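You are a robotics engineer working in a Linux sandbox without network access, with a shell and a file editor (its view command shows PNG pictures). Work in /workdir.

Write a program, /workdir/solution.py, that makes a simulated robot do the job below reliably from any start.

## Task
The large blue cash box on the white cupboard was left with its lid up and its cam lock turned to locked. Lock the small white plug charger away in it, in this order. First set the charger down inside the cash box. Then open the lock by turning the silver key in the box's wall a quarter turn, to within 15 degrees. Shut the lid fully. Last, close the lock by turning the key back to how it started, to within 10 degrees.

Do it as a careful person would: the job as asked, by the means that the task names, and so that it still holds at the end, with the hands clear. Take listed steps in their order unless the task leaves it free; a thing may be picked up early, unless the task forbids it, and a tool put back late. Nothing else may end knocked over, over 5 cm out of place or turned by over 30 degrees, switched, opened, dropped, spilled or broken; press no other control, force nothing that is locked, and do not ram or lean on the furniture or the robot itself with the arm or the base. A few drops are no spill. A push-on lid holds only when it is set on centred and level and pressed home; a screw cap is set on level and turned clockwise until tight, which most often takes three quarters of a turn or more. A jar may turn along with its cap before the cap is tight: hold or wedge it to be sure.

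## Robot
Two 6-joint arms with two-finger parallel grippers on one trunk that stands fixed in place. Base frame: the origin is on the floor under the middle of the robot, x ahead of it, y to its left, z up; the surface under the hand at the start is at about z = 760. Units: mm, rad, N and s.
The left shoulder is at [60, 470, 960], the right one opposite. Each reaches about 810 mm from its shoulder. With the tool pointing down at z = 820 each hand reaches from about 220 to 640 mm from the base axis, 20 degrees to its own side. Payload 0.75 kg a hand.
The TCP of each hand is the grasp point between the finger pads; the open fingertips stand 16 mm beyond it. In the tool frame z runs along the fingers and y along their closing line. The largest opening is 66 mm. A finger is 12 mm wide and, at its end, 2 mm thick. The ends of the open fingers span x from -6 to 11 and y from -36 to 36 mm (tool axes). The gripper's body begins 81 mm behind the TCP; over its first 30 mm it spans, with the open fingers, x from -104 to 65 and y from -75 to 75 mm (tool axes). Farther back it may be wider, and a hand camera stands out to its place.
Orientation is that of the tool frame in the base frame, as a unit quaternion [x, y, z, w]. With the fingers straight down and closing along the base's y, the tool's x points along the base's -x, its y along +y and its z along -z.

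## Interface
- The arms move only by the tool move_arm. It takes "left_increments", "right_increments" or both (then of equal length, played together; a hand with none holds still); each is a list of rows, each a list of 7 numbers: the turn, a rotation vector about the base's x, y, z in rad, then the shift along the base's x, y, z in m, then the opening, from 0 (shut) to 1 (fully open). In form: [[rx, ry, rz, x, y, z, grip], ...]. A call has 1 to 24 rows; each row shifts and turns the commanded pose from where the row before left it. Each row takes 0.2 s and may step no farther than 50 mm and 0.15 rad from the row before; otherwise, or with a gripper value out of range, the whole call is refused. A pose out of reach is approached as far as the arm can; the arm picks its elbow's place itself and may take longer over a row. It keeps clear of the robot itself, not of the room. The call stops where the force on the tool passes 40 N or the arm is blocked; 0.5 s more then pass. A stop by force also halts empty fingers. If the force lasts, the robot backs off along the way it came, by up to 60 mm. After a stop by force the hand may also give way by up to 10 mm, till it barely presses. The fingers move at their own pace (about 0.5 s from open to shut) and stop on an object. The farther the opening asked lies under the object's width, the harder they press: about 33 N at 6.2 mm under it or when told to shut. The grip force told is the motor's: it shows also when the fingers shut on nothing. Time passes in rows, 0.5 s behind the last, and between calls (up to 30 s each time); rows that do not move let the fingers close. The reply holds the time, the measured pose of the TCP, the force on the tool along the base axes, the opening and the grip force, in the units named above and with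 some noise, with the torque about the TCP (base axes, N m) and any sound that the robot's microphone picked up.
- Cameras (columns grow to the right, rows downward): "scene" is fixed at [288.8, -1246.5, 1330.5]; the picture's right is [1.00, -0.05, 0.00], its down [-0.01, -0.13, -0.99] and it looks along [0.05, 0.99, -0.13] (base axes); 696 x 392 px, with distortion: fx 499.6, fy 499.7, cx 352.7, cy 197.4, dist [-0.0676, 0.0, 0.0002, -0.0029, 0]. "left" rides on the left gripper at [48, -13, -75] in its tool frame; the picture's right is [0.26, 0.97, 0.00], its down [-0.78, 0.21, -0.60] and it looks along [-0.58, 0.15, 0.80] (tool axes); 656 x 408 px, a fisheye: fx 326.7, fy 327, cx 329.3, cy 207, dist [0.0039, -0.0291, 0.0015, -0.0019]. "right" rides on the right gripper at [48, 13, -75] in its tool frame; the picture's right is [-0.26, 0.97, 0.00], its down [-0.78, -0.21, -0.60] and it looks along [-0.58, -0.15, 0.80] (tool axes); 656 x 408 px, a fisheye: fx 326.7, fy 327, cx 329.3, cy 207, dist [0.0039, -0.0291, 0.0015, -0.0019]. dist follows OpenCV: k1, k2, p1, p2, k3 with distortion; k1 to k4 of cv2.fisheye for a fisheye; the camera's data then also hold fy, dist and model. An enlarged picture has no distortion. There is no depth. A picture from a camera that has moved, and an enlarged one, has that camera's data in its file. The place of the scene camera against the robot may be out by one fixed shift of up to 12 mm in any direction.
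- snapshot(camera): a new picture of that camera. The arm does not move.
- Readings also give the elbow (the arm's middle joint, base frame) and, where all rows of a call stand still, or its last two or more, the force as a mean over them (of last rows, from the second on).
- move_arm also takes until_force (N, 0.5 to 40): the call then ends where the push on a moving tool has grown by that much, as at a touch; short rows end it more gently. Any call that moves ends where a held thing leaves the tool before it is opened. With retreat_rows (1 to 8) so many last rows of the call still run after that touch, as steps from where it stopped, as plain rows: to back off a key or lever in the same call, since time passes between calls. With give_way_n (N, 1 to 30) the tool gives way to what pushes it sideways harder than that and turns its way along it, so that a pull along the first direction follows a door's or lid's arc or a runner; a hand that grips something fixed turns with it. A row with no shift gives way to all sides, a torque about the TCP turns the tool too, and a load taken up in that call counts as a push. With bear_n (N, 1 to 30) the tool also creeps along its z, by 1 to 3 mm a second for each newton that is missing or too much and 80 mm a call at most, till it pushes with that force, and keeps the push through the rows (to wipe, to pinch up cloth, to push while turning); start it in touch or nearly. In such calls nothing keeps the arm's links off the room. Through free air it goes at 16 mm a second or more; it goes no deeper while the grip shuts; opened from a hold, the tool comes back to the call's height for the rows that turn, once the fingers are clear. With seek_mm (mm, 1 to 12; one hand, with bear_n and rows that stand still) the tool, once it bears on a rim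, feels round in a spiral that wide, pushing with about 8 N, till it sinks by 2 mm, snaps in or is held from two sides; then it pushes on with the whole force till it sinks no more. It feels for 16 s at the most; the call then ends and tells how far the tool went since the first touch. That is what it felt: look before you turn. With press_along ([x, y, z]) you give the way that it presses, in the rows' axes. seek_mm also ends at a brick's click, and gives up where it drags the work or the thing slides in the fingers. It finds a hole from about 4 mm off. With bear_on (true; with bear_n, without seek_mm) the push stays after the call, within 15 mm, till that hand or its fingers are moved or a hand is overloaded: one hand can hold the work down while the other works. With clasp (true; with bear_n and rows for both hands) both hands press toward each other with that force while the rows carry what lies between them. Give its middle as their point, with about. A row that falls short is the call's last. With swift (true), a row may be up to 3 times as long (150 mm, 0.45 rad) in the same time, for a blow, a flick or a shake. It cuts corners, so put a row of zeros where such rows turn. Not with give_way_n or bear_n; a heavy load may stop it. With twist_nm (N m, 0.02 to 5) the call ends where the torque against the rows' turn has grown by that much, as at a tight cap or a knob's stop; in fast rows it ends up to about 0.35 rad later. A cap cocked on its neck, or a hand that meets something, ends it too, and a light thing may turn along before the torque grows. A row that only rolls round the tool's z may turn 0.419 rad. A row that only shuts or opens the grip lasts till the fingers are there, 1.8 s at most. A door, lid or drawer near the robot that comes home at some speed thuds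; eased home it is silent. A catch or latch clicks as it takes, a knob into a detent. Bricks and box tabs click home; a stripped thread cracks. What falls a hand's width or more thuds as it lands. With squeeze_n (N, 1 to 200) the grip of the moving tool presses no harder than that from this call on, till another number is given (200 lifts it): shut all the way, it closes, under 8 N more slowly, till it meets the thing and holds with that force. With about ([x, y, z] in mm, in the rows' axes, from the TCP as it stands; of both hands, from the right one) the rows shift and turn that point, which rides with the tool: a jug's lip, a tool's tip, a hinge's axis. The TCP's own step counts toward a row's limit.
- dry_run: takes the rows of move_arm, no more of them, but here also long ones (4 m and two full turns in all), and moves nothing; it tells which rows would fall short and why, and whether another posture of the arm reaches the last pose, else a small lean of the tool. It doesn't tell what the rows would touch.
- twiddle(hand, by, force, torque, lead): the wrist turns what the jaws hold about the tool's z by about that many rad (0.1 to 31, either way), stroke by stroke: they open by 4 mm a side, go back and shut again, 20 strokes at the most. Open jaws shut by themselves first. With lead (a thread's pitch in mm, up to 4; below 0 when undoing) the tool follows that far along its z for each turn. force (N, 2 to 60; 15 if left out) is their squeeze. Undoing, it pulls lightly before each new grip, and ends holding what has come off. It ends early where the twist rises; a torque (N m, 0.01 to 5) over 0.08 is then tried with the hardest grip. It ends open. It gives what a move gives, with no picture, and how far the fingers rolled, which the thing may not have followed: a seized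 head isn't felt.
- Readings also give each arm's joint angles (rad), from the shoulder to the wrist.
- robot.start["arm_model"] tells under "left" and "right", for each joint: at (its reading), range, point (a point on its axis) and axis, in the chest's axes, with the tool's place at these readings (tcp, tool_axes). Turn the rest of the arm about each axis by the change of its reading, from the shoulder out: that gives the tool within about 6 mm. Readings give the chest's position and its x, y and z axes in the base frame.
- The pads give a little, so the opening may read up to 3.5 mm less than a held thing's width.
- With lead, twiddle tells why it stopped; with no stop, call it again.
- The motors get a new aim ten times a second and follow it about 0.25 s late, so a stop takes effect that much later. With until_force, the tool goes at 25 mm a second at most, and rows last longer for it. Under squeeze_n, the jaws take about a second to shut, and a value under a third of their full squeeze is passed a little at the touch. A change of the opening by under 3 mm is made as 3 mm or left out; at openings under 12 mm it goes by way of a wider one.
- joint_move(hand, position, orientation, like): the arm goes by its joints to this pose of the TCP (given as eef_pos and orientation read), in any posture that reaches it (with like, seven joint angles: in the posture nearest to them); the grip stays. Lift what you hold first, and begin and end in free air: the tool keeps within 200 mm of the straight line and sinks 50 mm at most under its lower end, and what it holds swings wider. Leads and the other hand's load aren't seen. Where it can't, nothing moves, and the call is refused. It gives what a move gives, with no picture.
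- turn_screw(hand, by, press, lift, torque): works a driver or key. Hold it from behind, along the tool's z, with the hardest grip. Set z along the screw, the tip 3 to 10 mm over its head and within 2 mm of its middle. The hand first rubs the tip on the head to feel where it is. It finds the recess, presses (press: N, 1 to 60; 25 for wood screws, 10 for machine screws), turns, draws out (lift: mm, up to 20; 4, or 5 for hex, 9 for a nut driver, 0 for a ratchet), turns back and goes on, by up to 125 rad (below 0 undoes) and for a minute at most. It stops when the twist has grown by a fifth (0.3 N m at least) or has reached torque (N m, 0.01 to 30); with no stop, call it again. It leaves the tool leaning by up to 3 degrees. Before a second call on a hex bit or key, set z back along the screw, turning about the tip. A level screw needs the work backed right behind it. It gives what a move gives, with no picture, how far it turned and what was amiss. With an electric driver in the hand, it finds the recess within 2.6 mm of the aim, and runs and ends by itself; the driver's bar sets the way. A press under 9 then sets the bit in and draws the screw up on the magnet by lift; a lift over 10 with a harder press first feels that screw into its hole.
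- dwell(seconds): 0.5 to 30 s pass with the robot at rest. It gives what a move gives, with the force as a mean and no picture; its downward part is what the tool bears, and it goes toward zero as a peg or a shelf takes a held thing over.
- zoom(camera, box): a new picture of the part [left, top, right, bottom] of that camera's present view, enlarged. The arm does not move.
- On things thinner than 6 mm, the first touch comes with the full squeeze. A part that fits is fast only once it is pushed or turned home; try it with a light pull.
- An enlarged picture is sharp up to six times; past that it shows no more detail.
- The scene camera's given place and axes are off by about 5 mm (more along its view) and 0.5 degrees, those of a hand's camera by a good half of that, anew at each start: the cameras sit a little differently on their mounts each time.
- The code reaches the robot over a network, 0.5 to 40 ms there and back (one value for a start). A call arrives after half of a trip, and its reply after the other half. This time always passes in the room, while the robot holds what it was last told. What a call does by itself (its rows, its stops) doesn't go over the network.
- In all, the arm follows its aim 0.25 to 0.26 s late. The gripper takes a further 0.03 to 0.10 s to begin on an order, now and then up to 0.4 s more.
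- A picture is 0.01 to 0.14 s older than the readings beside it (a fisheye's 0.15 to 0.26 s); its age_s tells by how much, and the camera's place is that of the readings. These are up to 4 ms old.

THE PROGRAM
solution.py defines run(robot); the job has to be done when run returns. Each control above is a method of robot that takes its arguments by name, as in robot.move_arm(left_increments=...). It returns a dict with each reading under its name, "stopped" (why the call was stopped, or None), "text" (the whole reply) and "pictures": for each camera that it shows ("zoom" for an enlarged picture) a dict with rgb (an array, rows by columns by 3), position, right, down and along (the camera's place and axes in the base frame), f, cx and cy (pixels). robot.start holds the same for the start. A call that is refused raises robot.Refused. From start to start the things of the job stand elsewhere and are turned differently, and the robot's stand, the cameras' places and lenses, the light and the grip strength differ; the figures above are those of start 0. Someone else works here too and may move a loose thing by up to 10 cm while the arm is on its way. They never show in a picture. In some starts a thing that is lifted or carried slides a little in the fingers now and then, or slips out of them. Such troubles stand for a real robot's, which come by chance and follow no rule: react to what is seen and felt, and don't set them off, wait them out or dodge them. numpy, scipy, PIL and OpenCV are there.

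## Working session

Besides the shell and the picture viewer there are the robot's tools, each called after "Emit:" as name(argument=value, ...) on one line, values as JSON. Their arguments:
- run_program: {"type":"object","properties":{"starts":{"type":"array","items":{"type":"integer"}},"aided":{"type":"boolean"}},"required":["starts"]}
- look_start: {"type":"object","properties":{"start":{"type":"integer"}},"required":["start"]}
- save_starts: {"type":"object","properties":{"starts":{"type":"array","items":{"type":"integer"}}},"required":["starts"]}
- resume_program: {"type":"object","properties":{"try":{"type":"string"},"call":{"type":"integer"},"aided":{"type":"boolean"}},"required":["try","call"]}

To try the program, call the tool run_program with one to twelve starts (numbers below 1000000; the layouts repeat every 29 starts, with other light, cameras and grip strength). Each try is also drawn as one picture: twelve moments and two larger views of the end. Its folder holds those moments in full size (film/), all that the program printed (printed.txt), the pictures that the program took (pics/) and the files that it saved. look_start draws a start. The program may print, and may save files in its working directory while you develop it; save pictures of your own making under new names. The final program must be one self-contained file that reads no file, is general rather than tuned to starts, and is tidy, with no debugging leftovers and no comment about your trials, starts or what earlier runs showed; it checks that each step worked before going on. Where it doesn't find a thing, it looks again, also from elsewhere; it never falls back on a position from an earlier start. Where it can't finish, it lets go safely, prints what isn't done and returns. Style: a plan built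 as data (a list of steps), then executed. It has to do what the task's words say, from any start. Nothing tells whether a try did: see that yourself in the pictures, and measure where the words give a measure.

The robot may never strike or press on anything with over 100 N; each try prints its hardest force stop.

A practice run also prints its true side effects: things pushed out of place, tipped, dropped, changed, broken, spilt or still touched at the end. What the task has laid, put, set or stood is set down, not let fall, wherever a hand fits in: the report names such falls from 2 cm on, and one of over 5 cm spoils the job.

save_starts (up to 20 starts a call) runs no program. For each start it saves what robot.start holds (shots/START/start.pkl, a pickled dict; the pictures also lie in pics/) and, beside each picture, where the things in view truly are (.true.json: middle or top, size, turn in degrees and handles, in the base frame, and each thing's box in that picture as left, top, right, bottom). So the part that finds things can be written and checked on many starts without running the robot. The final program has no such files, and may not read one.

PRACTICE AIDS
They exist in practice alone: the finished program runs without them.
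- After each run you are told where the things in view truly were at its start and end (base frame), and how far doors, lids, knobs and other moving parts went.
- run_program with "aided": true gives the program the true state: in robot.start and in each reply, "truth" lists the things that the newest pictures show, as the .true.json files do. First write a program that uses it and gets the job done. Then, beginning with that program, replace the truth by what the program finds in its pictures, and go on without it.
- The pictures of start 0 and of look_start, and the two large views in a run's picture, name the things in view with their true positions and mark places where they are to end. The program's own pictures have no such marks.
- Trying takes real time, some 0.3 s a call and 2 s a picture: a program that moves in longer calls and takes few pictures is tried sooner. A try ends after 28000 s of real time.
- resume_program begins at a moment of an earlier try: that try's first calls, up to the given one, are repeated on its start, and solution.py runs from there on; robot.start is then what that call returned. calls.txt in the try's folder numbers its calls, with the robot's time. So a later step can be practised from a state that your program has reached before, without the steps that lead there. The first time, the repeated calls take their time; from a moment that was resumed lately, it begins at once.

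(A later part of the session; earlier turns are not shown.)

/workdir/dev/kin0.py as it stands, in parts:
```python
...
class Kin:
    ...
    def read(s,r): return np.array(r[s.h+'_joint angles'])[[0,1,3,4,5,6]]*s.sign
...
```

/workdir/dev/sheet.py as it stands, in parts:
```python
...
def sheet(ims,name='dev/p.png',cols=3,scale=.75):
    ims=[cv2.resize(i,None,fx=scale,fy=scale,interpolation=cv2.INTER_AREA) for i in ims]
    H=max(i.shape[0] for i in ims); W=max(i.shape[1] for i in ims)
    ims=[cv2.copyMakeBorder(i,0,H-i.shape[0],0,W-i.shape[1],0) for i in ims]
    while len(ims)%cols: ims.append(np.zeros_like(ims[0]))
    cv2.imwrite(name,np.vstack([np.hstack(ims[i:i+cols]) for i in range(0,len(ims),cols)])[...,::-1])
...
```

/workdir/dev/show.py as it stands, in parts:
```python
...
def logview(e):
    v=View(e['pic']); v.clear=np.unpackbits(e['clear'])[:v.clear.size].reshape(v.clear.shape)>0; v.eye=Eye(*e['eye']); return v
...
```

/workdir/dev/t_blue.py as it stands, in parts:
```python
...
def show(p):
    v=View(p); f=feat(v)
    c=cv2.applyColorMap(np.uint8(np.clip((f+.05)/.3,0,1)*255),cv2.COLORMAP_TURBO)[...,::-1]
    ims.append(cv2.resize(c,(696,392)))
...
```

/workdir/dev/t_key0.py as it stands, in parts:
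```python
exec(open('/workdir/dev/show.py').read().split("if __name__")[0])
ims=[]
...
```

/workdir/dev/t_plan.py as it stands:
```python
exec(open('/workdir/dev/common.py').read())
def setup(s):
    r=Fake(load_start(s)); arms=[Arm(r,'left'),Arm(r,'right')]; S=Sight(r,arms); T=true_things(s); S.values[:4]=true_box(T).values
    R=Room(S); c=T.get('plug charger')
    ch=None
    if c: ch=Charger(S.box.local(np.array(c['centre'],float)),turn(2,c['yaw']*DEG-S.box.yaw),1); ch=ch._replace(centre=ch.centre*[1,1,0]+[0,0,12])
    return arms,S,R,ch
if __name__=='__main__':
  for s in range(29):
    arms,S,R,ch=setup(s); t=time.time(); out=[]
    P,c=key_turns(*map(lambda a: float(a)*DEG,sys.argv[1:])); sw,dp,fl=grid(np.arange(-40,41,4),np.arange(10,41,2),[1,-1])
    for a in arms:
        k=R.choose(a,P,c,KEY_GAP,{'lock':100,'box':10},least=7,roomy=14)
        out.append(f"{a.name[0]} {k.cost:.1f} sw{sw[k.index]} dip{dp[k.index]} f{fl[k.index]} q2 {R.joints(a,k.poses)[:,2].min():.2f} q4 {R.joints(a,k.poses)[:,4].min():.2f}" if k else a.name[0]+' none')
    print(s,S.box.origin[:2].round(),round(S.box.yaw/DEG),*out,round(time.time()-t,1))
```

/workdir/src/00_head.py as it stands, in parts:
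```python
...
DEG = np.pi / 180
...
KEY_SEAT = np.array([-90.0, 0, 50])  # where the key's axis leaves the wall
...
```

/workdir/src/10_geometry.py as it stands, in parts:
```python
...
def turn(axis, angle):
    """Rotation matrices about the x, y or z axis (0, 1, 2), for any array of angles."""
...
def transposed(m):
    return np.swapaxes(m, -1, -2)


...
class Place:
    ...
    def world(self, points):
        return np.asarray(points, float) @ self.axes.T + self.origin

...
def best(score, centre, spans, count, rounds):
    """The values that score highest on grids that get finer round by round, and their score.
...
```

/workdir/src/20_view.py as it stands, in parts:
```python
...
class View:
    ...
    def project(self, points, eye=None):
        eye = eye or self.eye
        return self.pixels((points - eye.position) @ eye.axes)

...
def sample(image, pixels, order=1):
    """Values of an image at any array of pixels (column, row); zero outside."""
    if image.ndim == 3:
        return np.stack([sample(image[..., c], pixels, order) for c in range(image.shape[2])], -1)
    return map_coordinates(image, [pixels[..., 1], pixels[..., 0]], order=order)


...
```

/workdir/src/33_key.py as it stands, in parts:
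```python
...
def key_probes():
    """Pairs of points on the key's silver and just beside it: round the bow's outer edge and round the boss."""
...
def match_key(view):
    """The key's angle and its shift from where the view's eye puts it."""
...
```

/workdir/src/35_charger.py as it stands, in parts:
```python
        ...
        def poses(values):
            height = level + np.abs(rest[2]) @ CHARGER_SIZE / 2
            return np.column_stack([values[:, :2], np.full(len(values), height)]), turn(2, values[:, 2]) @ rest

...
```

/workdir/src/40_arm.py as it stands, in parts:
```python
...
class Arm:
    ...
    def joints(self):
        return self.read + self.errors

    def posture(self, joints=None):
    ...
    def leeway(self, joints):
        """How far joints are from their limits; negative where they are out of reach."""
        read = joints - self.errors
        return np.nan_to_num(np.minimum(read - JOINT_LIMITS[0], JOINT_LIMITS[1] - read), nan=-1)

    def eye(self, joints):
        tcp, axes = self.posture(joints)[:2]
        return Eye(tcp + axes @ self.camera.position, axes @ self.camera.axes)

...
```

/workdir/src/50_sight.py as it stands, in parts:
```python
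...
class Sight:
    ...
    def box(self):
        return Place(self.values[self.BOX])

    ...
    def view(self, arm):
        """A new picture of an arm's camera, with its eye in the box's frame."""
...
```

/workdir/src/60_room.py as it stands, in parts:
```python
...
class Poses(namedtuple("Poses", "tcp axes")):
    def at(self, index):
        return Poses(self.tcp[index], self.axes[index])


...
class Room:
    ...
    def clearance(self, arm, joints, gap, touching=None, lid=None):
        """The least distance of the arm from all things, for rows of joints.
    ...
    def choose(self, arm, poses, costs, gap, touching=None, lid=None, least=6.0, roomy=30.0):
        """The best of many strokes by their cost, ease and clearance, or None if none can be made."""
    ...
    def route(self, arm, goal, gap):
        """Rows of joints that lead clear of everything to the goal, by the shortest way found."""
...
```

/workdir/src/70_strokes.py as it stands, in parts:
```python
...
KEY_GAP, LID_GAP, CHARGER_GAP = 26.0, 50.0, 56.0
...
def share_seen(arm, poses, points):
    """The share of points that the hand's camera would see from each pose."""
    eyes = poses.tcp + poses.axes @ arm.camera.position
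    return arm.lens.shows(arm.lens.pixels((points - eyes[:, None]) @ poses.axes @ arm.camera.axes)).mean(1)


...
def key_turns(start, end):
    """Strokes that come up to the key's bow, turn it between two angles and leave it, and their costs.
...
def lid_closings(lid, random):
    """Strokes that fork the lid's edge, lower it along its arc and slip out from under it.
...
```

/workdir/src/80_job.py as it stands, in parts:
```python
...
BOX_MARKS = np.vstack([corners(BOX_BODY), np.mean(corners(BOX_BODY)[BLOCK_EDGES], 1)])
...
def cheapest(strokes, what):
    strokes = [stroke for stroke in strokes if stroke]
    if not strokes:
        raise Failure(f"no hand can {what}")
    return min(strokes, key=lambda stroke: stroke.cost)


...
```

Emit:
run_program(starts=[2,7,8,37,6,10,20,22,23,25,28,13], aided=true)

```text
start 2: the program ran to its end; ended at 150 s after 77 calls; force stops 0; side effects: none; picture: runs/016_start2/film.png
truly, at the start (base frame, mm): plug charger middle [446.0, -79.0, 907.0], turned -64.0 degrees; cash box key middle [498.0, 163.0, 948.0], turned to 0.0 degrees (shut 0.0, open 90.0); cash box lid middle [544.0, 341.0, 1060.0], turned to 85.0 degrees (shut 0.0, open 105.0); cash box middle [523.0, 258.0, 930.0], turned -15.0 degrees
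truly, at the end (base frame, mm): plug charger middle [446.0, -79.0, 907.0], turned -64.0 degrees; cash box key middle [497.0, 163.0, 948.0], turned to 0.0 degrees (shut 0.0, open 90.0); cash box lid middle [522.0, 257.0, 969.0], turned to -0.0 degrees (shut 0.0, open 105.0); cash box middle [522.0, 257.0, 930.0], turned -15.0 degrees
truly, parts that move: cash box key turns from 0 (shut) to 90 (open) degrees: 0 at the start, 0 to 90 on the way, 0 at the end; cash box lid turns from 0 (shut) to 105 (open) degrees: 85 at the start, -0 to 105 on the way, -0 at the end; ink pad lid turns from 0 (shut) to 115 (open) degrees: 110 at the start, 110 to 110 on the way, 110 at the end; packing cupboard door turns from 0 (shut) to 108 (open) degrees: 0 at the start, 0 to 0 on the way, 0 at the end
  key right [-0.3 -0.2] 3 swing 0.0
  grip 0 2.1 17.4 [-127.    -0.2   53.5] [true box [523. 259.] 75.6 lid 105.0 key -0.0]
  grip 26.0 26.0 0.1 [-129.7   -1.3   53.6] [true box [522. 259.] 74.9 lid 105.0 key 90.0]
KEY 91.5 0.84 [true box [522. 259.] 74.9 lid 105.0 key 90.0]
LID True -0.1 [true box [523. 260.] 74.7 lid -0.0 key 90.0]
  key right [0.9 1.4] 92 swing 0.0
  grip 0 6.0 17.1 [-127.     2.5   53.9] [true box [523. 260.] 74.7 lid -0.0 key 90.0]
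  grip 26.0 26.0 0.1 [-128.1    0.8   57. ] [true box [523. 259.] 74.7 lid -0.0 key 0.0]
KEY 0.8 0.61 [true box [523. 259.] 74.7 lid -0.0 key 0.0]
unmatched [(54, 'lid')]

start 7: the program ran to its end; ended at 148 s after 71 calls; force stops 0; side effects: none; picture: runs/016_start7/film.png
truly, at the start (base frame, mm): plug charger middle [505.0, -40.0, 907.0], turned -114.0 degrees; cash box key middle [498.0, 188.0, 948.0], turned to 0.0 degrees (shut 0.0, open 90.0); cash box lid middle [591.0, 348.0, 1060.0], turned to 85.0 degrees (shut 0.0, open 105.0); cash box middle [547.0, 273.0, 930.0], turned -30.0 degrees
truly, at the end (base frame, mm): plug charger middle [505.0, -40.0, 907.0], turned -114.0 degrees; cash box key middle [498.0, 189.0, 948.0], turned to 0.0 degrees (shut 0.0, open 90.0); cash box lid middle [547.0, 273.0, 969.0], turned to -0.0 degrees (shut 0.0, open 105.0); cash box middle [547.0, 273.0, 930.0], turned -30.0 degrees
truly, parts that move: cash box key turns from 0 (shut) to 90 (open) degrees: 0 at the start, 0 to 90 on the way, 0 at the end; cash box lid turns from 0 (shut) to 105 (open) degrees: 85 at the start, -0 to 105 on the way, -0 at the end; ink pad lid turns from 0 (shut) to 115 (open) degrees: 110 at the start, 110 to 110 on the way, 110 at the end
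  key left [-1.1  0.1] 0 swing -7.0
  grip 0 2.9 16.6 [-127.2    0.6   52.9] [true box [547. 274.] 59.7 lid 105.0 key -0.0]
  grip 26.0 26.5 0.0 [-128.7    0.4   51.8] [true box [548. 274.] 59.9 lid 105.0 key 90.0]
KEY 88.5 0.85 [true box [548. 274.] 59.9 lid 105.0 key 90.0]
LID True -0.1 [true box [548. 274.] 59.7 lid -0.0 key 90.0]
  key left [0.6 0.6] 88 swing -8.0
  grip 0 5.9 16.6 [-126.7    2.7   55.6] [true box [548. 274.] 59.7 lid -0.0 key 89.6]
  grip 26.0 26.0 0.1 [-125.4    2.    55.4] [true box [548. 274.] 59.7 lid -0.0 key 0.0]
KEY -1.5 0.74 [true box [548. 274.] 59.7 lid -0.0 key 0.0]
unmatched []

start 8: the program ran to its end; ended at 58 s after 35 calls; force stops 0; side effects: cash box key is still touched; picture: runs/016_start8/film.png
truly, at the start (base frame, mm): plug charger middle [555.0, -168.0, 907.0], turned -62.0 degrees; cash box key middle [596.0, 140.0, 948.0], turned to -0.0 degrees (shut 0.0, open 90.0); cash box lid middle [652.0, 315.0, 1060.0], turned to 85.0 degrees (shut 0.0, open 105.0)
truly, at the end (base frame, mm): plug charger middle [555.0, -168.0, 907.0], turned -62.0 degrees; cash box key middle [598.0, 146.0, 957.0], turned to 0.8 degrees (shut 0.0, open 90.0); cash box lid middle [669.0, 356.0, 1055.0], turned to 105.0 degrees (shut 0.0, open 105.0); cash box middle [629.0, 238.0, 935.0], turned -19.0 degrees; marker pen middle [663.0, -122.0, 904.0], turned 180.0 degrees; pen middle [722.0, -140.0, 900.0], turned -70.0 degrees; marker cap middle [663.0, -175.0, 904.0], turned -180.0 degrees; order book middle [882.0, -15.0, 901.0], turned -87.0 degrees
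truly, parts that move: cash box key turns from 0 (shut) to 90 (open) degrees: -0 at the start, -0 to 0.8 on the way, 0.8 at the end; cash box lid turns from 0 (shut) to 105 (open) degrees: 85 at the start, 85 to 105 on the way, 105 at the end; packing cupboard door turns from 0 (shut) to 108 (open) degrees: 0 at the start, 0 to 0 on the way, 0 at the end
  key right [0.2 0.2] 0 swing -15.0
  grip 0 4.3 15.9 [-128.3    1.6   46.1] [true box [626. 234.] 72.1 lid 105.0 key -0.0]
  STOP call 35 stopped in row 19 (right hand): the held thing left the tool; the commanded pose is now the measured one
FAIL the right arm was stopped (stopped in row 19 (right hand): the held thing left the tool; the commanded pose is now the measured one)
unmatched [(8, 'tip')]

start 37: the program ran to its end; ended at 131 s after 66 calls; force stops 0; side effects: none; picture: runs/016_start37/film.png
truly, at the start (base frame, mm): plug charger middle [555.0, -168.0, 907.0], turned -62.0 degrees; cash box key middle [596.0, 140.0, 948.0], turned to -0.0 degrees (shut 0.0, open 90.0); cash box lid middle [652.0, 315.0, 1060.0], turned to 85.0 degrees (shut 0.0, open 105.0)
truly, at the end (base frame, mm): plug charger middle [555.0, -168.0, 907.0], turned -62.0 degrees; cash box key middle [612.0, 146.0, 947.0], turned to 46.9 degrees (shut 0.0, open 90.0); cash box lid middle [636.0, 240.0, 969.0], turned to -0.0 degrees (shut 0.0, open 105.0); cash box middle [637.0, 241.0, 930.0], turned -16.0 degrees; marker pen middle [663.0, -122.0, 904.0], turned 180.0 degrees; pen middle [722.0, -140.0, 900.0], turned -70.0 degrees; marker cap middle [663.0, -175.0, 904.0], turned -180.0 degrees; order book middle [882.0, -15.0, 901.0], turned -87.0 degrees
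truly, parts that move: cash box key turns from 0 (shut) to 90 (open) degrees: -0 at the start, -0 to 90 on the way, 46.9 at the end; cash box lid turns from 0 (shut) to 105 (open) degrees: 85 at the start, -0 to 105 on the way, -0 at the end; ink pad lid turns from 0 (shut) to 115 (open) degrees: 110 at the start, 110 to 110 on the way, 110 at the end
  key right [ 0.6 -0.1] 2 swing -18.0
  grip 0 4.9 16.8 [-127.9    3.8   52. ] [true box [626. 234.] 72.4 lid 105.0 key -0.0]
  grip 26.0 25.8 0.1 [-127.5    0.2   52.2] [true box [631. 238.] 72.4 lid 105.0 key 90.0]
KEY 90.0 0.81 [true box [631. 238.] 72.4 lid 105.0 key 90.0]
LID True 0.0 [true box [631. 239.] 72.4 lid -0.0 key 90.0]
  key left [0.2 0.6] 91 swing -36.0
  grip 0 6.1 17.4 [-126.5    7.5   54. ] [true box [631. 239.] 72.4 lid -0.0 key 90.0]
  STOP call 66 stopped in row 20 (left hand): the held thing left the tool; the commanded pose is now the measured one
FAIL the left arm was stopped (stopped in row 20 (left hand): the held thing left the tool; the commanded pose is now the measured one)
unmatched []

start 6: the program ran to its end; ended at 129 s after 74 calls; force stops 0; side effects: none; picture: runs/016_start6/film.png
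truly, at the start (base frame, mm): plug charger middle [461.0, 33.0, 907.0], turned -61.0 degrees; cash box top [498.0, 275.0, 898.0], turned -19.0 degrees; cash box key middle [463.0, 173.0, 948.0], turned to -0.0 degrees (shut 0.0, open 90.0); cash box lid middle [523.0, 347.0, 1060.0], turned to 85.0 degrees (shut 0.0, open 105.0); cash box middle [495.0, 266.0, 930.0], turned -19.0 degrees
truly, at the end (base frame, mm): plug charger middle [461.0, 33.0, 907.0], turned -61.0 degrees; cash box key middle [465.0, 178.0, 948.0], turned to 0.0 degrees (shut 0.0, open 90.0); cash box lid middle [498.0, 270.0, 969.0], turned to -0.0 degrees (shut 0.0, open 105.0); cash box middle [498.0, 270.0, 930.0], turned -20.0 degrees
truly, parts that move: cash box key turns from 0 (shut) to 90 (open) degrees: -0 at the start, -0 to 90 on the way, 0 at the end; cash box lid turns from 0 (shut) to 105 (open) degrees: 85 at the start, -0 to 105 on the way, -0 at the end; ink pad lid turns from 0 (shut) to 115 (open) degrees: 110 at the start, 110 to 110 on the way, 110 at the end; packing cupboard door turns from 0 (shut) to 108 (open) degrees: 0 at the start, 0 to 0 on the way, 0 at the end
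  key right [0. 1.] 7 swing -2.0
  grip 0 2.2 17.0 [-127.2    2.2   56.3] [true box [495. 267.] 70.7 lid 105.0 key -0.0]
  grip 26.0 26.0 0.1 [-127.3   -0.6   54.6] [true box [498. 271.] 70.4 lid 105.0 key 90.0]
KEY 90.7 0.78 [true box [498. 271.] 70.4 lid 105.0 key 90.0]
LID True 0.4 [true box [498. 271.] 70.3 lid -0.0 key 90.0]
  key left [2.5 0.2] 91 swing -16.0
  grip 0 7.0 27.8 [-128.5    4.8   57. ] [true box [498. 271.] 70.3 lid -0.0 key 90.0]
  grip 26.0 26.3 0.1 [-125.6    4.6   55.5] [true box [498. 271.] 70.3 lid -0.0 key 0.0]
KEY -1.5 0.74 [true box [498. 271.] 70.3 lid -0.0 key 0.0]
unmatched [(57, 'key2'), (59, 'key2')]

start 10: the program ran to its end; ended at 135 s after 67 calls; force stops 0; side effects: none; picture: runs/016_start10/film.png
truly, at the start (base frame, mm): plug charger middle [496.0, -147.0, 907.0], turned -82.0 degrees; cash box top [515.0, 195.0, 898.0], turned -167.0 degrees; cash box key middle [490.0, 299.0, 948.0], turned to 0.0 degrees (shut 0.0, open 90.0); cash box lid middle [533.0, 120.0, 1060.0], turned to 85.0 degrees (shut 0.0, open 105.0); cash box middle [513.0, 204.0, 930.0], turned -167.0 degrees
truly, at the end (base frame, mm): plug charger middle [496.0, -147.0, 907.0], turned -82.0 degrees; cash box key middle [489.0, 299.0, 948.0], turned to 0.0 degrees (shut 0.0, open 90.0); cash box lid middle [511.0, 205.0, 969.0], turned to -0.0 degrees (shut 0.0, open 105.0); cash box middle [512.0, 204.0, 930.0], turned -166.0 degrees
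truly, parts that move: cash box key turns from 0 (shut) to 90 (open) degrees: 0 at the start, 0 to 90 on the way, 0 at the end; cash box lid turns from 0 (shut) to 105 (open) degrees: 85 at the start, -0 to 105 on the way, -0 at the end; ink pad lid turns from 0 (shut) to 115 (open) degrees: 110 at the start, 110 to 110 on the way, 110 at the end
  key left [-0.3 -0.8] -7 swing 2.0
  grip 0 2.1 16.6 [-127.5   -1.    51.9] [true box [513. 203.] -76.6 lid 105.0 key 0.3]
  grip 26.0 26.0 0.1 [-127.2   -0.1   57.3] [true box [512. 203.] -76.6 lid 105.0 key 90.0]
KEY 87.8 0.75 [true box [512. 203.] -76.6 lid 105.0 key 90.0]
LID True 0.1 [true box [511. 202.] -76.3 lid -0.0 key 90.0]
  key left [-0.7  1.4] 89 swing 4.0
  grip 0 8.1 24.3 [-125.    -1.1   57.4] [true box [512. 203.] -76.6 lid -0.0 key 86.8]
  grip 26.0 26.0 0.0 [-129.6   -2.1   55.5] [true box [512. 203.] -76.6 lid -0.0 key 0.0]
KEY 3.8 0.82 [true box [512. 203.] -76.6 lid -0.0 key 0.0]
unmatched []

start 20: the program ran to its end; ended at 147 s after 72 calls; force stops 0; side effects: none; picture: runs/016_start20/film.png
truly, at the start (base frame, mm): plug charger middle [516.0, -37.0, 907.0], turned 122.0 degrees; cash box top [590.0, 210.0, 898.0], turned -96.0 degrees; cash box key middle [483.0, 222.0, 948.0], turned to -0.0 degrees (shut 0.0, open 90.0); cash box lid middle [667.0, 202.0, 1060.0], turned to 85.0 degrees (shut 0.0, open 105.0)
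truly, at the end (base frame, mm): plug charger middle [516.0, -37.0, 907.0], turned 122.0 degrees; cash box key middle [486.0, 223.0, 948.0], turned to 0.0 degrees (shut 0.0, open 90.0); cash box lid middle [582.0, 211.0, 969.0], turned to -0.0 degrees (shut 0.0, open 105.0)
truly, parts that move: cash box key turns from 0 (shut) to 90 (open) degrees: -0 at the start, -0 to 90 on the way, 0 at the end; cash box lid turns from 0 (shut) to 105 (open) degrees: 85 at the start, -0 to 105 on the way, -0 at the end; ink pad lid turns from 0 (shut) to 115 (open) degrees: 110 at the start, 110 to 110 on the way, 110 at the end
  key left [-1.5 -0.2] 4 swing 2.0
  grip 0 2.1 17.1 [-127.4   -2.5   52. ] [true box [582. 210.] -5.7 lid 105.0 key 0.0]
  grip 26.0 25.7 0.1 [-127.2   -0.8   53.2] [true box [585. 211.] -6.7 lid 105.0 key 90.0]
KEY 90.0 0.79 [true box [585. 211.] -6.7 lid 105.0 key 90.0]
LID True -0.8 [true box [585. 211.] -6.7 lid -0.0 key 90.0]
  key left [-3.1  1.5] 90 swing 4.0
  grip 0 5.3 16.4 [-127.5   -4.6   55.3] [true box [585. 211.] -6.7 lid -0.0 key 89.8]
  grip 26.0 26.3 0.0 [-129.    -2.1   56. ] [true box [585. 211.] -7.0 lid -0.0 key 0.0]
KEY 5.3 0.78 [true box [585. 211.] -7.0 lid -0.0 key 0.0]
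unmatched []

start 22: the program ran to its end; ended at 71 s after 39 calls; force stops 0; side effects: none; picture: runs/016_start22/film.png
truly, at the start (base frame, mm): plug charger middle [495.0, 14.0, 907.0], turned 34.0 degrees; cash box key middle [383.0, 305.0, 948.0], turned to 0.0 degrees (shut 0.0, open 90.0); cash box lid middle [559.0, 251.0, 1060.0], turned to 85.0 degrees (shut 0.0, open 105.0); cash box middle [477.0, 276.0, 930.0], turned -107.0 degrees
truly, at the end (base frame, mm): plug charger middle [495.0, 14.0, 907.0], turned 34.0 degrees; cash box key middle [380.0, 303.0, 945.0], turned to 90.0 degrees (shut 0.0, open 90.0); cash box lid middle [588.0, 242.0, 1056.0], turned to 105.0 degrees (shut 0.0, open 105.0); cash box middle [475.0, 277.0, 930.0], turned -107.0 degrees
truly, parts that move: cash box key turns from 0 (shut) to 90 (open) degrees: 0 at the start, 0 to 90 on the way, 90 at the end; cash box lid turns from 0 (shut) to 105 (open) degrees: 85 at the start, 85 to 105 on the way, 105 at the end; ink pad lid turns from 0 (shut) to 115 (open) degrees: 110 at the start, 110 to 110 on the way, 110 at the end; postal scale tare button slides from 0 (shut) to 2 (open) mm: -0 at the start, -0 to -0 on the way, -0 at the end
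  key left [-0.8  0.2] 5 swing 4.0
  grip 0 2.3 16.1 [-125.7   -1.3   54.1] [true box [478. 275.] -16.7 lid 105.0 key 0.1]
  grip 26.0 25.7 0.0 [-130.3   -2.6   55.1] [true box [476. 277.] -17.0 lid 105.0 key 90.0]
KEY 90.0 0.78 [true box [476. 277.] -17.0 lid 105.0 key 90.0]
FAIL no clear way was found for the left arm
unmatched []

start 23: the program ran to its end; ended at 149 s after 70 calls; force stops 0; side effects: none; picture: runs/016_start23/film.png
truly, at the start (base frame, mm): plug charger middle [526.0, -168.0, 907.0], turned -156.0 degrees; cash box top [541.0, 192.0, 898.0], turned -124.0 degrees; cash box key middle [452.0, 252.0, 948.0], turned to 0.0 degrees (shut 0.0, open 90.0); cash box lid middle [604.0, 148.0, 1060.0], turned to 85.0 degrees (shut 0.0, open 105.0); cash box middle [533.0, 197.0, 930.0], turned -124.0 degrees
truly, at the end (base frame, mm): plug charger middle [526.0, -168.0, 907.0], turned -156.0 degrees; cash box key middle [450.0, 252.0, 948.0], turned to 0.0 degrees (shut 0.0, open 90.0); cash box lid middle [531.0, 198.0, 969.0], turned to -0.0 degrees (shut 0.0, open 105.0); cash box middle [531.0, 198.0, 930.0], turned -124.0 degrees
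truly, parts that move: cash box key turns from 0 (shut) to 90 (open) degrees: 0 at the start, 0 to 90 on the way, 0 at the end; cash box lid turns from 0 (shut) to 105 (open) degrees: 85 at the start, -0 to 105 on the way, -0 at the end; ink pad lid turns from 0 (shut) to 115 (open) degrees: 110 at the start, 110 to 110 on the way, 110 at the end
  key left [-2.1  0.5] 1 swing 16.0
  grip 0 4.4 14.6 [-125.2   -5.5   55.4] [true box [534. 195.] -33.7 lid 105.0 key 0.3]
  grip 26.0 26.3 0.1 [-127.8   -2.1   51.9] [true box [535. 197.] -34.2 lid 105.0 key 90.0]
KEY 87.8 0.79 [true box [535. 197.] -34.2 lid 105.0 key 90.0]
LID True -0.5 [true box [535. 197.] -34.2 lid -0.0 key 90.0]
  key left [0.9 0.1] 90 swing 17.0
  grip 0 6.0 14.3 [-125.4   -1.4   55.1] [true box [535. 197.] -34.2 lid -0.0 key 86.0]
  grip 26.0 26.5 0.0 [-127.9   -6.1   55.4] [true box [532. 197.] -33.7 lid -0.0 key 0.0]
KEY 1.5 0.78 [true box [532. 197.] -33.7 lid -0.0 key 0.0]
unmatched []

start 25: the program ran to its end; ended at 145 s after 75 calls; force stops 0; side effects: none; picture: runs/016_start25/film.png
truly, at the start (base frame, mm): plug charger middle [418.0, -146.0, 907.0], turned 138.0 degrees; cash box top [504.0, 239.0, 898.0], turned -26.0 degrees; cash box key middle [457.0, 143.0, 948.0], turned to 0.0 degrees (shut 0.0, open 90.0); cash box lid middle [537.0, 308.0, 1060.0], turned to 85.0 degrees (shut 0.0, open 105.0); cash box middle [499.0, 231.0, 930.0], turned -26.0 degrees
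truly, at the end (base frame, mm): plug charger middle [418.0, -146.0, 907.0], turned 138.0 degrees; cash box key middle [451.0, 145.0, 948.0], turned to 5.0 degrees (shut 0.0, open 90.0); cash box lid middle [496.0, 231.0, 969.0], turned to -0.0 degrees (shut 0.0, open 105.0); cash box middle [496.0, 232.0, 930.0], turned -28.0 degrees
truly, parts that move: cash box key turns from 0 (shut) to 90 (open) degrees: 0 at the start, 0 to 90 on the way, 5 at the end; cash box lid turns from 0 (shut) to 105 (open) degrees: 85 at the start, -0 to 105 on the way, -0 at the end; ink pad lid turns from 0 (shut) to 115 (open) degrees: 110 at the start, 110 to 110 on the way, 110 at the end; packing cupboard door turns from 0 (shut) to 108 (open) degrees: 0 at the start, 0 to 0 on the way, 0 at the end
  key right [2.6 0.8] -12 swing 10.0
  grip 0 3.6 15.4 [-126.2    1.    55.8] [true box [499. 232.] 63.7 lid 105.0 key 0.5]
  grip 26.0 25.8 0.2 [-128.2    3.2   55.6] [true box [496. 233.] 62.0 lid 105.0 key 90.0]
KEY 90.0 0.83 [true box [496. 233.] 62.0 lid 105.0 key 90.0]
LID True -0.1 [true box [496. 234.] 62.0 lid -0.0 key 90.0]
  key right [-0.6  0.8] 91 swing 14.0
  grip 0 5.9 16.0 [-126.7   -2.1   54.7] [true box [496. 234.] 62.0 lid -0.0 key 90.0]
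  grip 26.0 26.4 0.1 [-128.4   -3.5   52.1] [true box [497. 233.] 62.4 lid -0.0 key 5.0]
KEY 3.8 0.49 [true box [497. 233.] 62.4 lid -0.0 key 5.0]
unmatched []

start 28: the program ran to its end; ended at 157 s after 77 calls; force stops 0; side effects: none; picture: runs/016_start28/film.png
truly, at the start (base frame, mm): plug charger middle [557.0, -99.0, 907.0], turned -131.0 degrees; cash box top [607.0, 235.0, 898.0], turned -36.0 degrees; cash box key middle [544.0, 149.0, 948.0], turned to -0.0 degrees (shut 0.0, open 90.0); cash box lid middle [652.0, 298.0, 1060.0], turned to 85.0 degrees (shut 0.0, open 105.0)
truly, at the end (base frame, mm): plug charger middle [557.0, -99.0, 907.0], turned -131.0 degrees; cash box key middle [543.0, 151.0, 948.0], turned to 0.0 degrees (shut 0.0, open 90.0); cash box lid middle [601.0, 229.0, 969.0], turned to -0.0 degrees (shut 0.0, open 105.0)
truly, parts that move: cash box key turns from 0 (shut) to 90 (open) degrees: -0 at the start, -0 to 90 on the way, 0 at the end; cash box lid turns from 0 (shut) to 105 (open) degrees: 85 at the start, -0 to 105 on the way, -0 at the end; ink pad lid turns from 0 (shut) to 115 (open) degrees: 110 at the start, 110 to 110 on the way, 110 at the end; packing cupboard door turns from 0 (shut) to 108 (open) degrees: 0 at the start, 0 to 0 on the way, 0 at the end
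  key left [-0.9  1.4] 5 swing -13.0
  grip 0 3.9 12.4 [-127.3    1.5   52.2] [true box [602. 229.] 53.9 lid 105.0 key -0.0]
  grip 26.0 25.8 0.0 [-127.3    1.8   56.4] [true box [603. 231.] 53.5 lid 105.0 key 90.0]
KEY 90.0 0.87 [true box [603. 231.] 53.5 lid 105.0 key 90.0]
LID True 0.1 [true box [603. 231.] 53.3 lid -0.0 key 90.0]
  key left [-0.6  1.1] 88 swing -11.0
  grip 0 6.0 12.4 [-127.3    1.1   55.7] [true box [603. 231.] 53.3 lid -0.0 key 90.0]
  grip 26.0 26.4 0.1 [-127.     2.1   54.5] [true box [603. 231.] 53.3 lid -0.0 key 0.0]
KEY 0.0 0.49 [true box [603. 231.] 53.3 lid -0.0 key 0.0]
unmatched [(64, 'key2')]

start 13: the program ran to its end; ended at 133 s after 69 calls; force stops 0; side effects: none; picture: runs/016_start13/film.png
truly, at the start (base frame, mm): plug charger middle [553.0, -134.0, 907.0], turned -179.0 degrees; cash box top [545.0, 207.0, 898.0], turned -169.0 degrees; cash box key middle [526.0, 312.0, 948.0], turned to 0.0 degrees (shut 0.0, open 90.0); cash box lid middle [560.0, 131.0, 1060.0], turned to 85.0 degrees (shut 0.0, open 105.0); cash box middle [544.0, 216.0, 930.0], turned -169.0 degrees
truly, at the end (base frame, mm): plug charger middle [553.0, -134.0, 907.0], turned -179.0 degrees; cash box top [545.0, 208.0, 898.0], turned -169.0 degrees; cash box key middle [525.0, 313.0, 948.0], turned to 0.3 degrees (shut 0.0, open 90.0); cash box lid middle [543.0, 218.0, 969.0], turned to -0.0 degrees (shut 0.0, open 105.0); cash box middle [543.0, 217.0, 930.0], turned -169.0 degrees
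truly, parts that move: cash box key turns from 0 (shut) to 90 (open) degrees: 0 at the start, 0 to 90 on the way, 0.3 at the end; cash box lid turns from 0 (shut) to 105 (open) degrees: 85 at the start, -0 to 105 on the way, -0 at the end; ink pad lid turns from 0 (shut) to 115 (open) degrees: 110 at the start, 110 to 110 on the way, 110 at the end
  key left [-0.3 -0.7] -7 swing 2.0
  grip 0 2.1 15.2 [-126.    -1.4   52.4] [true box [544. 215.] -79.1 lid 105.0 key 0.0]
  grip 26.0 26.4 0.3 [-128.1    1.6   56.4] [true box [543. 215.] -79.5 lid 105.0 key 90.0]
KEY 89.2 0.77 [true box [543. 215.] -79.5 lid 105.0 key 90.0]
LID True 0.1 [true box [544. 215.] -79.2 lid -0.0 key 90.0]
  key left [-0.9  1.4] 89 swing 2.0
  grip 0 7.5 20.8 [-125.4   -1.1   57.4] [true box [544. 215.] -79.2 lid -0.0 key 89.2]
  grip 26.0 26.1 0.0 [-127.9   -2.9   57.6] [true box [544. 215.] -79.2 lid -0.0 key 0.3]
KEY 4.5 0.86 [true box [544. 215.] -79.2 lid -0.0 key 0.3]
unmatched []
```

```bash
cd /workdir && cat > dev/t_key1.py <<'EOF'
exec(open('/workdir/dev/show.py').read().split("if __name__")[0])
ims=[];E=[]
for f in sorted(glob.glob('/workdir/runs/01[5-9]_*/log.pkl')):
    for e in pickle.load(open(f,'rb')):
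        if e['tag'].startswith('key') and e['matched']:
            v=logview(e); k=match_key(v); err=k.angle/DEG-e['T']['cash box key']['now']; E.append([err,k.score,*k.shift[1:],e['T']['cash box key']['now'],np.linalg.norm(v.eye.position-KEY_SEAT)])
            if abs(err)>4.5 or k.score<.5:
                c=v.project(KEY_SEAT-18*X); im=np.uint8(255*(e['pic']['rgb']/255)**.7); im=cv2.resize(cv2.getRectSubPix(im,(90,90),tuple(map(float,c))),None,fx=2.4,fy=2.4,interpolation=cv2.INTER_CUBIC)
                P=v.project(key_probes()@turn(0,k.angle).T+KEY_SEAT+k.shift); P=(P-c+45)*2.4
                for a,b in P: cv2.circle(im,tuple(map(int,a)),1,(255,0,0),-1); cv2.circle(im,tuple(map(int,b)),1,(0,255,0),-1)
                cv2.putText(im,f"{f.split('_')[1][5:-8]} {e['n']} e{err:.0f} s{k.score:.2f}",(5,20),0,.5,(0,255,0),1); ims.append(im)
E=np.array(E); print(len(E),'err',np.percentile(E[:,0],[0,5,25,50,75,95,100]),'score',np.percentile(E[:,1],[0,5,50]))
for m in (E[:,4]<45,E[:,4]>45): print(np.percentile(E[m,0],[0,5,25,50,75,95,100]),E[m,2:4].mean(0),E[m,2:4].std(0))
if ims: sheet(ims[:24],cols=6,scale=1)
EOF
python3 dev/t_key1.py; python3 - <<'EOF'
exec(open('/workdir/dev/t_plan.py').read().split("if __name__")[0])
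L=pickle.load(open(f'runs/016_start22/log.pkl','rb')); e=L[-1]
arms,S,R,ch=setup(22); S.values=e['values']; a=arms[0]; a.read=e['read']; a.errors=e['values'][5:11]; R.charger=ch
print(a.joints,R.clearance(a,[a.joints,a.home],26), a.posture().tcp,a.posture().wrist)
print(R.clearance(a,np.linspace(a.joints,a.home,12),26))
P,c=key_turns(0,102*DEG)
for d in (0,20,30,35):
    arms,S,R,ch=setup(8); S.values[:3]=S.box.world(-d*X)
    kk=cheapest([R.choose(a,P,c,KEY_GAP,{'lock':100,'box':10},least=7,roomy=14) for a in arms],'x'); z=kk.poses.axes[0,:,2]
    print(d,f" | {kk.arm.name[0]} {kk.cost:.1f} sw {np.arctan2(z[1],z[0])/DEG:.0f} dip {-np.arcsin(z[2])/DEG:.0f} lw {kk.arm.leeway(R.joints(kk.arm,kk.poses)).min(0)}")
EOF
```

```text
131 err [-45.75  -4.87  -1.     0.     2.12   4.5    7.5 ] score [0.06 0.49 0.77]
[-12.    -5.7   -0.75   0.     2.6    5.25   7.5 ] [-0.27  0.35] [0.99 0.54]
[-45.75  -3.94  -1.5    0.     1.5    3.19   3.75] [-0.37  0.84] [1.54 1.07]
[-0.93 -0.42  2.82  2.    0.73 -0.62] [29.   94.48] [323.38 320.92 967.17] [ 140.96  361.9  1037.92]
[ 29.    36.74  60.23  78.85 101.9  110.43 109.67 104.99 106.63 100.03  95.96  94.48]
0  | r 5.3 sw -14 dip 19 lw [2.25 0.05 0.15 1.72 0.14 1.57]
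20  | r 2.9 sw -6 dip 20 lw [2.31 0.13 0.3  1.68 0.34 1.5 ]
30  | r 2.5 sw -4 dip 20 lw [2.33 0.18 0.39 1.65 0.39 1.45]
35  | r 2.3 sw -4 dip 21 lw [2.34 0.2  0.43 1.68 0.4  1.48]
```

View /workdir/dev/p.png

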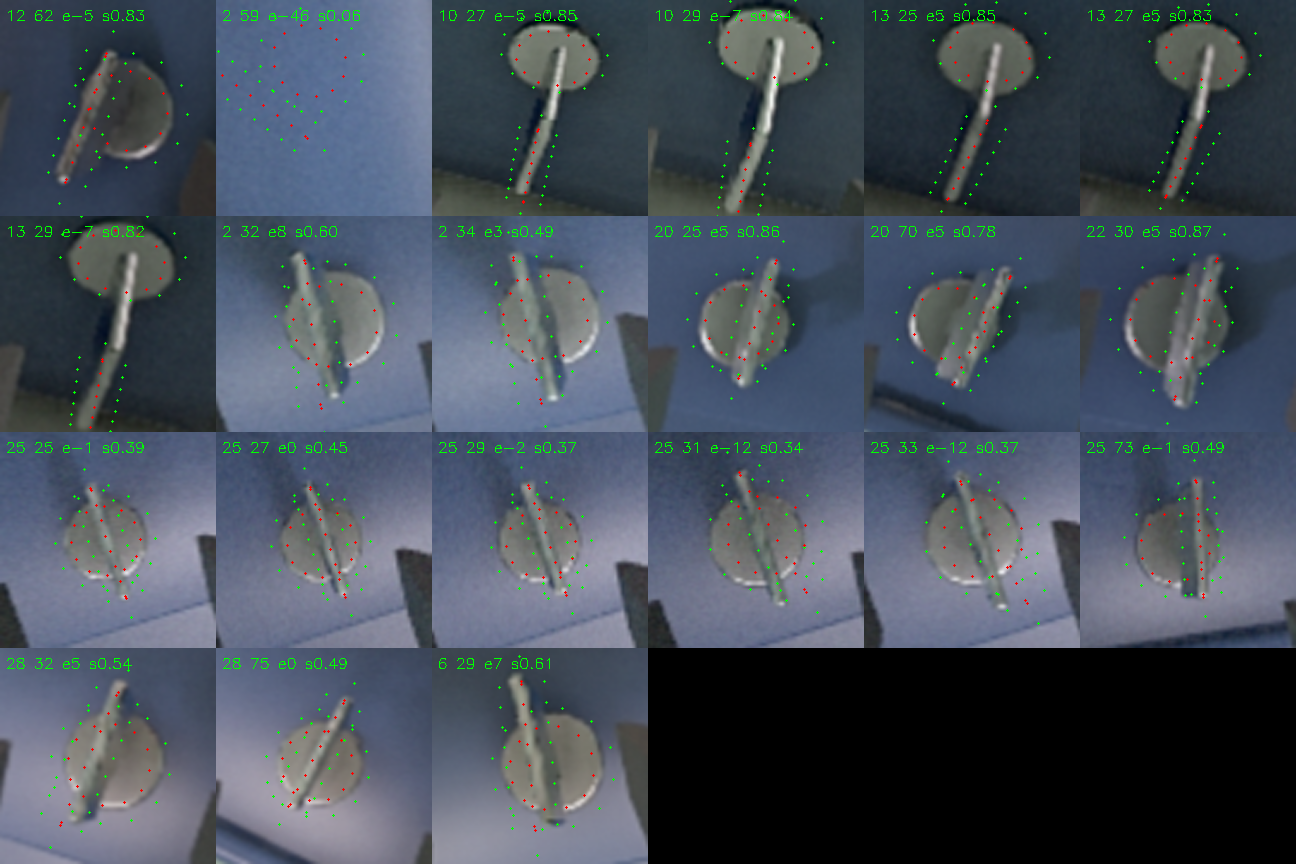

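```bash
cd /workdir && cat > dev/t_key2.py <<'EOF'
exec(open('/workdir/dev/show.py').read().split("if __name__")[0])
D=[]
for f in sorted(glob.glob('/workdir/runs/01[5-9]_*/log.pkl')):
    for e in pickle.load(open(f,'rb')):
        if e['tag'].startswith('key') and e['matched'] and not ('015_start2' in f and e['n']>55): D.append((f[14:-8],e['n'],logview(e),e['T']['cash box key']['now']))
def mk(side=2.8,k=0.3,wb=0.5,x=-33,half=12,blur=0,wboss=1,wl=0.):
    def probes():
        bow = [[[x, 0, z], [x, s, z]] for z in np.linspace(-half + 1.5, half - 1.5, 10) for s in (-side, side)]
        ends = [[[x, 0, end * (half - 1.5)], [x, 0, end * (half + 2)]] for end in (-1, 1)]
        boss = [[[-3, 0, 7.5], [-1.5, 0, 11]] @ turn(0, angle) for angle in np.arange(15, 360, 30) * DEG]
        return np.array(bow + ends + boss), np.r_[np.ones(22),np.full(12,wboss)]
    P,w=probes()
    def m(view):
        L=np.log(view.rgb+10); ch=L[...,0]*.5+L[...,1]*.5-wb*L[...,2]
        if blur: ch=cv2.GaussianBlur(ch,(0,0),blur)
        def contrast(values,_):
            pts=P@transposed(turn(0, values[:, None, 0])) + KEY_SEAT + (values * [0, 1, 1])[:, None, None]
            lv=sample(ch,view.project(pts)); return np.tanh((lv[...,0]-lv[...,1])/k)@w/w.sum()
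        v,s=best(contrast,[45*DEG,0,0],[60*DEG,7,7],17,3); return v[0]/DEG,s
    return m
def ev(name,m):
    R=np.array([m(v) for _,_,v,_ in D]); err=R[:,0]-[d[3] for d in D]
    print(name,'rms',err.std().round(2),np.percentile(err,[0,5,50,95,100]),'score',np.percentile(R[:,1],[0,5,50]),[D[i][:2] for i in np.argsort(-abs(err))[:2]])
if __name__=='__main__':
  for kw in (dict(),dict(wb=.8,k=.2),dict(wb=.8,k=.5),dict(wb=.6,k=1),dict(wb=.8,k=.5,wboss=.3),dict(wb=.8,k=.5,side=2.2)): ev(kw,mk(**kw))
EOF
python3 dev/t_key2.py; python3 - <<'EOF'
exec(open('/workdir/dev/t_plan.py').read().split("if __name__")[0])
L=pickle.load(open(f'runs/016_start22/log.pkl','rb')); e=L[-1]
arms,S,R,ch=setup(22); S.values=e['values']; a=arms[0]; a.read=e['read']; a.errors=e['values'][5:11]; R.charger=ch
for t in range(4):
    P,c,lids=lid_closings(S.lid,R.random)
    k=R.choose(a,P,c+2*(1-share_seen(a,P.at(np.s_[:,0]),BOX_MARKS)),LID_GAP,{'lid':100,'box':100},lids,least=10,roomy=25); g=R.joints(a,k.poses.at(0))
    print(k.cost,g,R.clearance(a,np.linspace(a.home,g,12),50),a.posture(g).wrist)
    try: print(len(R.route(a,g,50)))
    except Failure as f: print(f)
EOF
```

```text
{} rms 2.12 [-7.32 -3.3   0.37  3.86  5.78] score [0.37 0.57 0.78] [('016_start25', 31), ('016_start6', 29)]
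{'wb': 0.8, 'k': 0.2} rms 2.26 [-5.16 -3.15  0.37  4.07  7.21] score [0.5  0.63 0.81] [('015_start9', 28), ('016_start20', 25)]
{'wb': 0.8, 'k': 0.5} rms 1.57 [-2.89 -2.13  0.26  3.63  4.69] score [0.29 0.37 0.55] [('016_start10', 27), ('016_start6', 29)]
{'wb': 0.6, 'k': 1} rms 1.52 [-7.5  -2.04  0.26  2.84  4.17] score [0.16 0.22 0.38] [('016_start25', 31), ('016_start6', 29)]
{'wb': 0.8, 'k': 0.5, 'wboss': 0.3} rms 1.34 [-2.53 -1.85  0.18  2.66  4.06] score [0.25 0.33 0.61] [('016_start6', 29), ('015_start9', 26)]
{'wb': 0.8, 'k': 0.5, 'side': 2.2} rms 1.06 [-1.98 -1.54  0.04  2.22  3.52] score [0.29 0.37 0.54] [('015_start9', 30), ('015_start9', 26)]
4.4069702306368415 [ 0.19  0.53  1.07 -1.16  1.43 -1.63] [ 94.48  98.32 103.06 109.28 107.42  99.02  91.96  86.15  75.63  60.75  36.62  28.48] [ 553.74  567.05 1181.27]
no clear way was found for the left arm
4.510084416945275 [ 0.19  0.62  0.86 -1.11  1.54 -1.7 ] [ 94.48  97.88 102.13 107.81 104.97  96.21  88.82  83.18  75.15  55.1   32.53  27.84] [ 573.59  568.18 1193.54]
3
4.519930968782397 [ 0.05  0.57  0.59 -0.7   1.55 -1.77] [ 94.48  97.58 101.94 108.13 108.87 102.27  97.24  94.12  92.91  66.49  42.82  23.81] [ 544.79  496.29 1303.14]
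3
4.135918914787675 [-0.06  0.53  0.59 -0.52  1.53 -1.75] [ 94.48  98.87 104.8  112.82 119.77 116.67 115.29 115.9   95.83  69.21  45.02  24.81] [ 531.16  442.68 1321.23]
3
```

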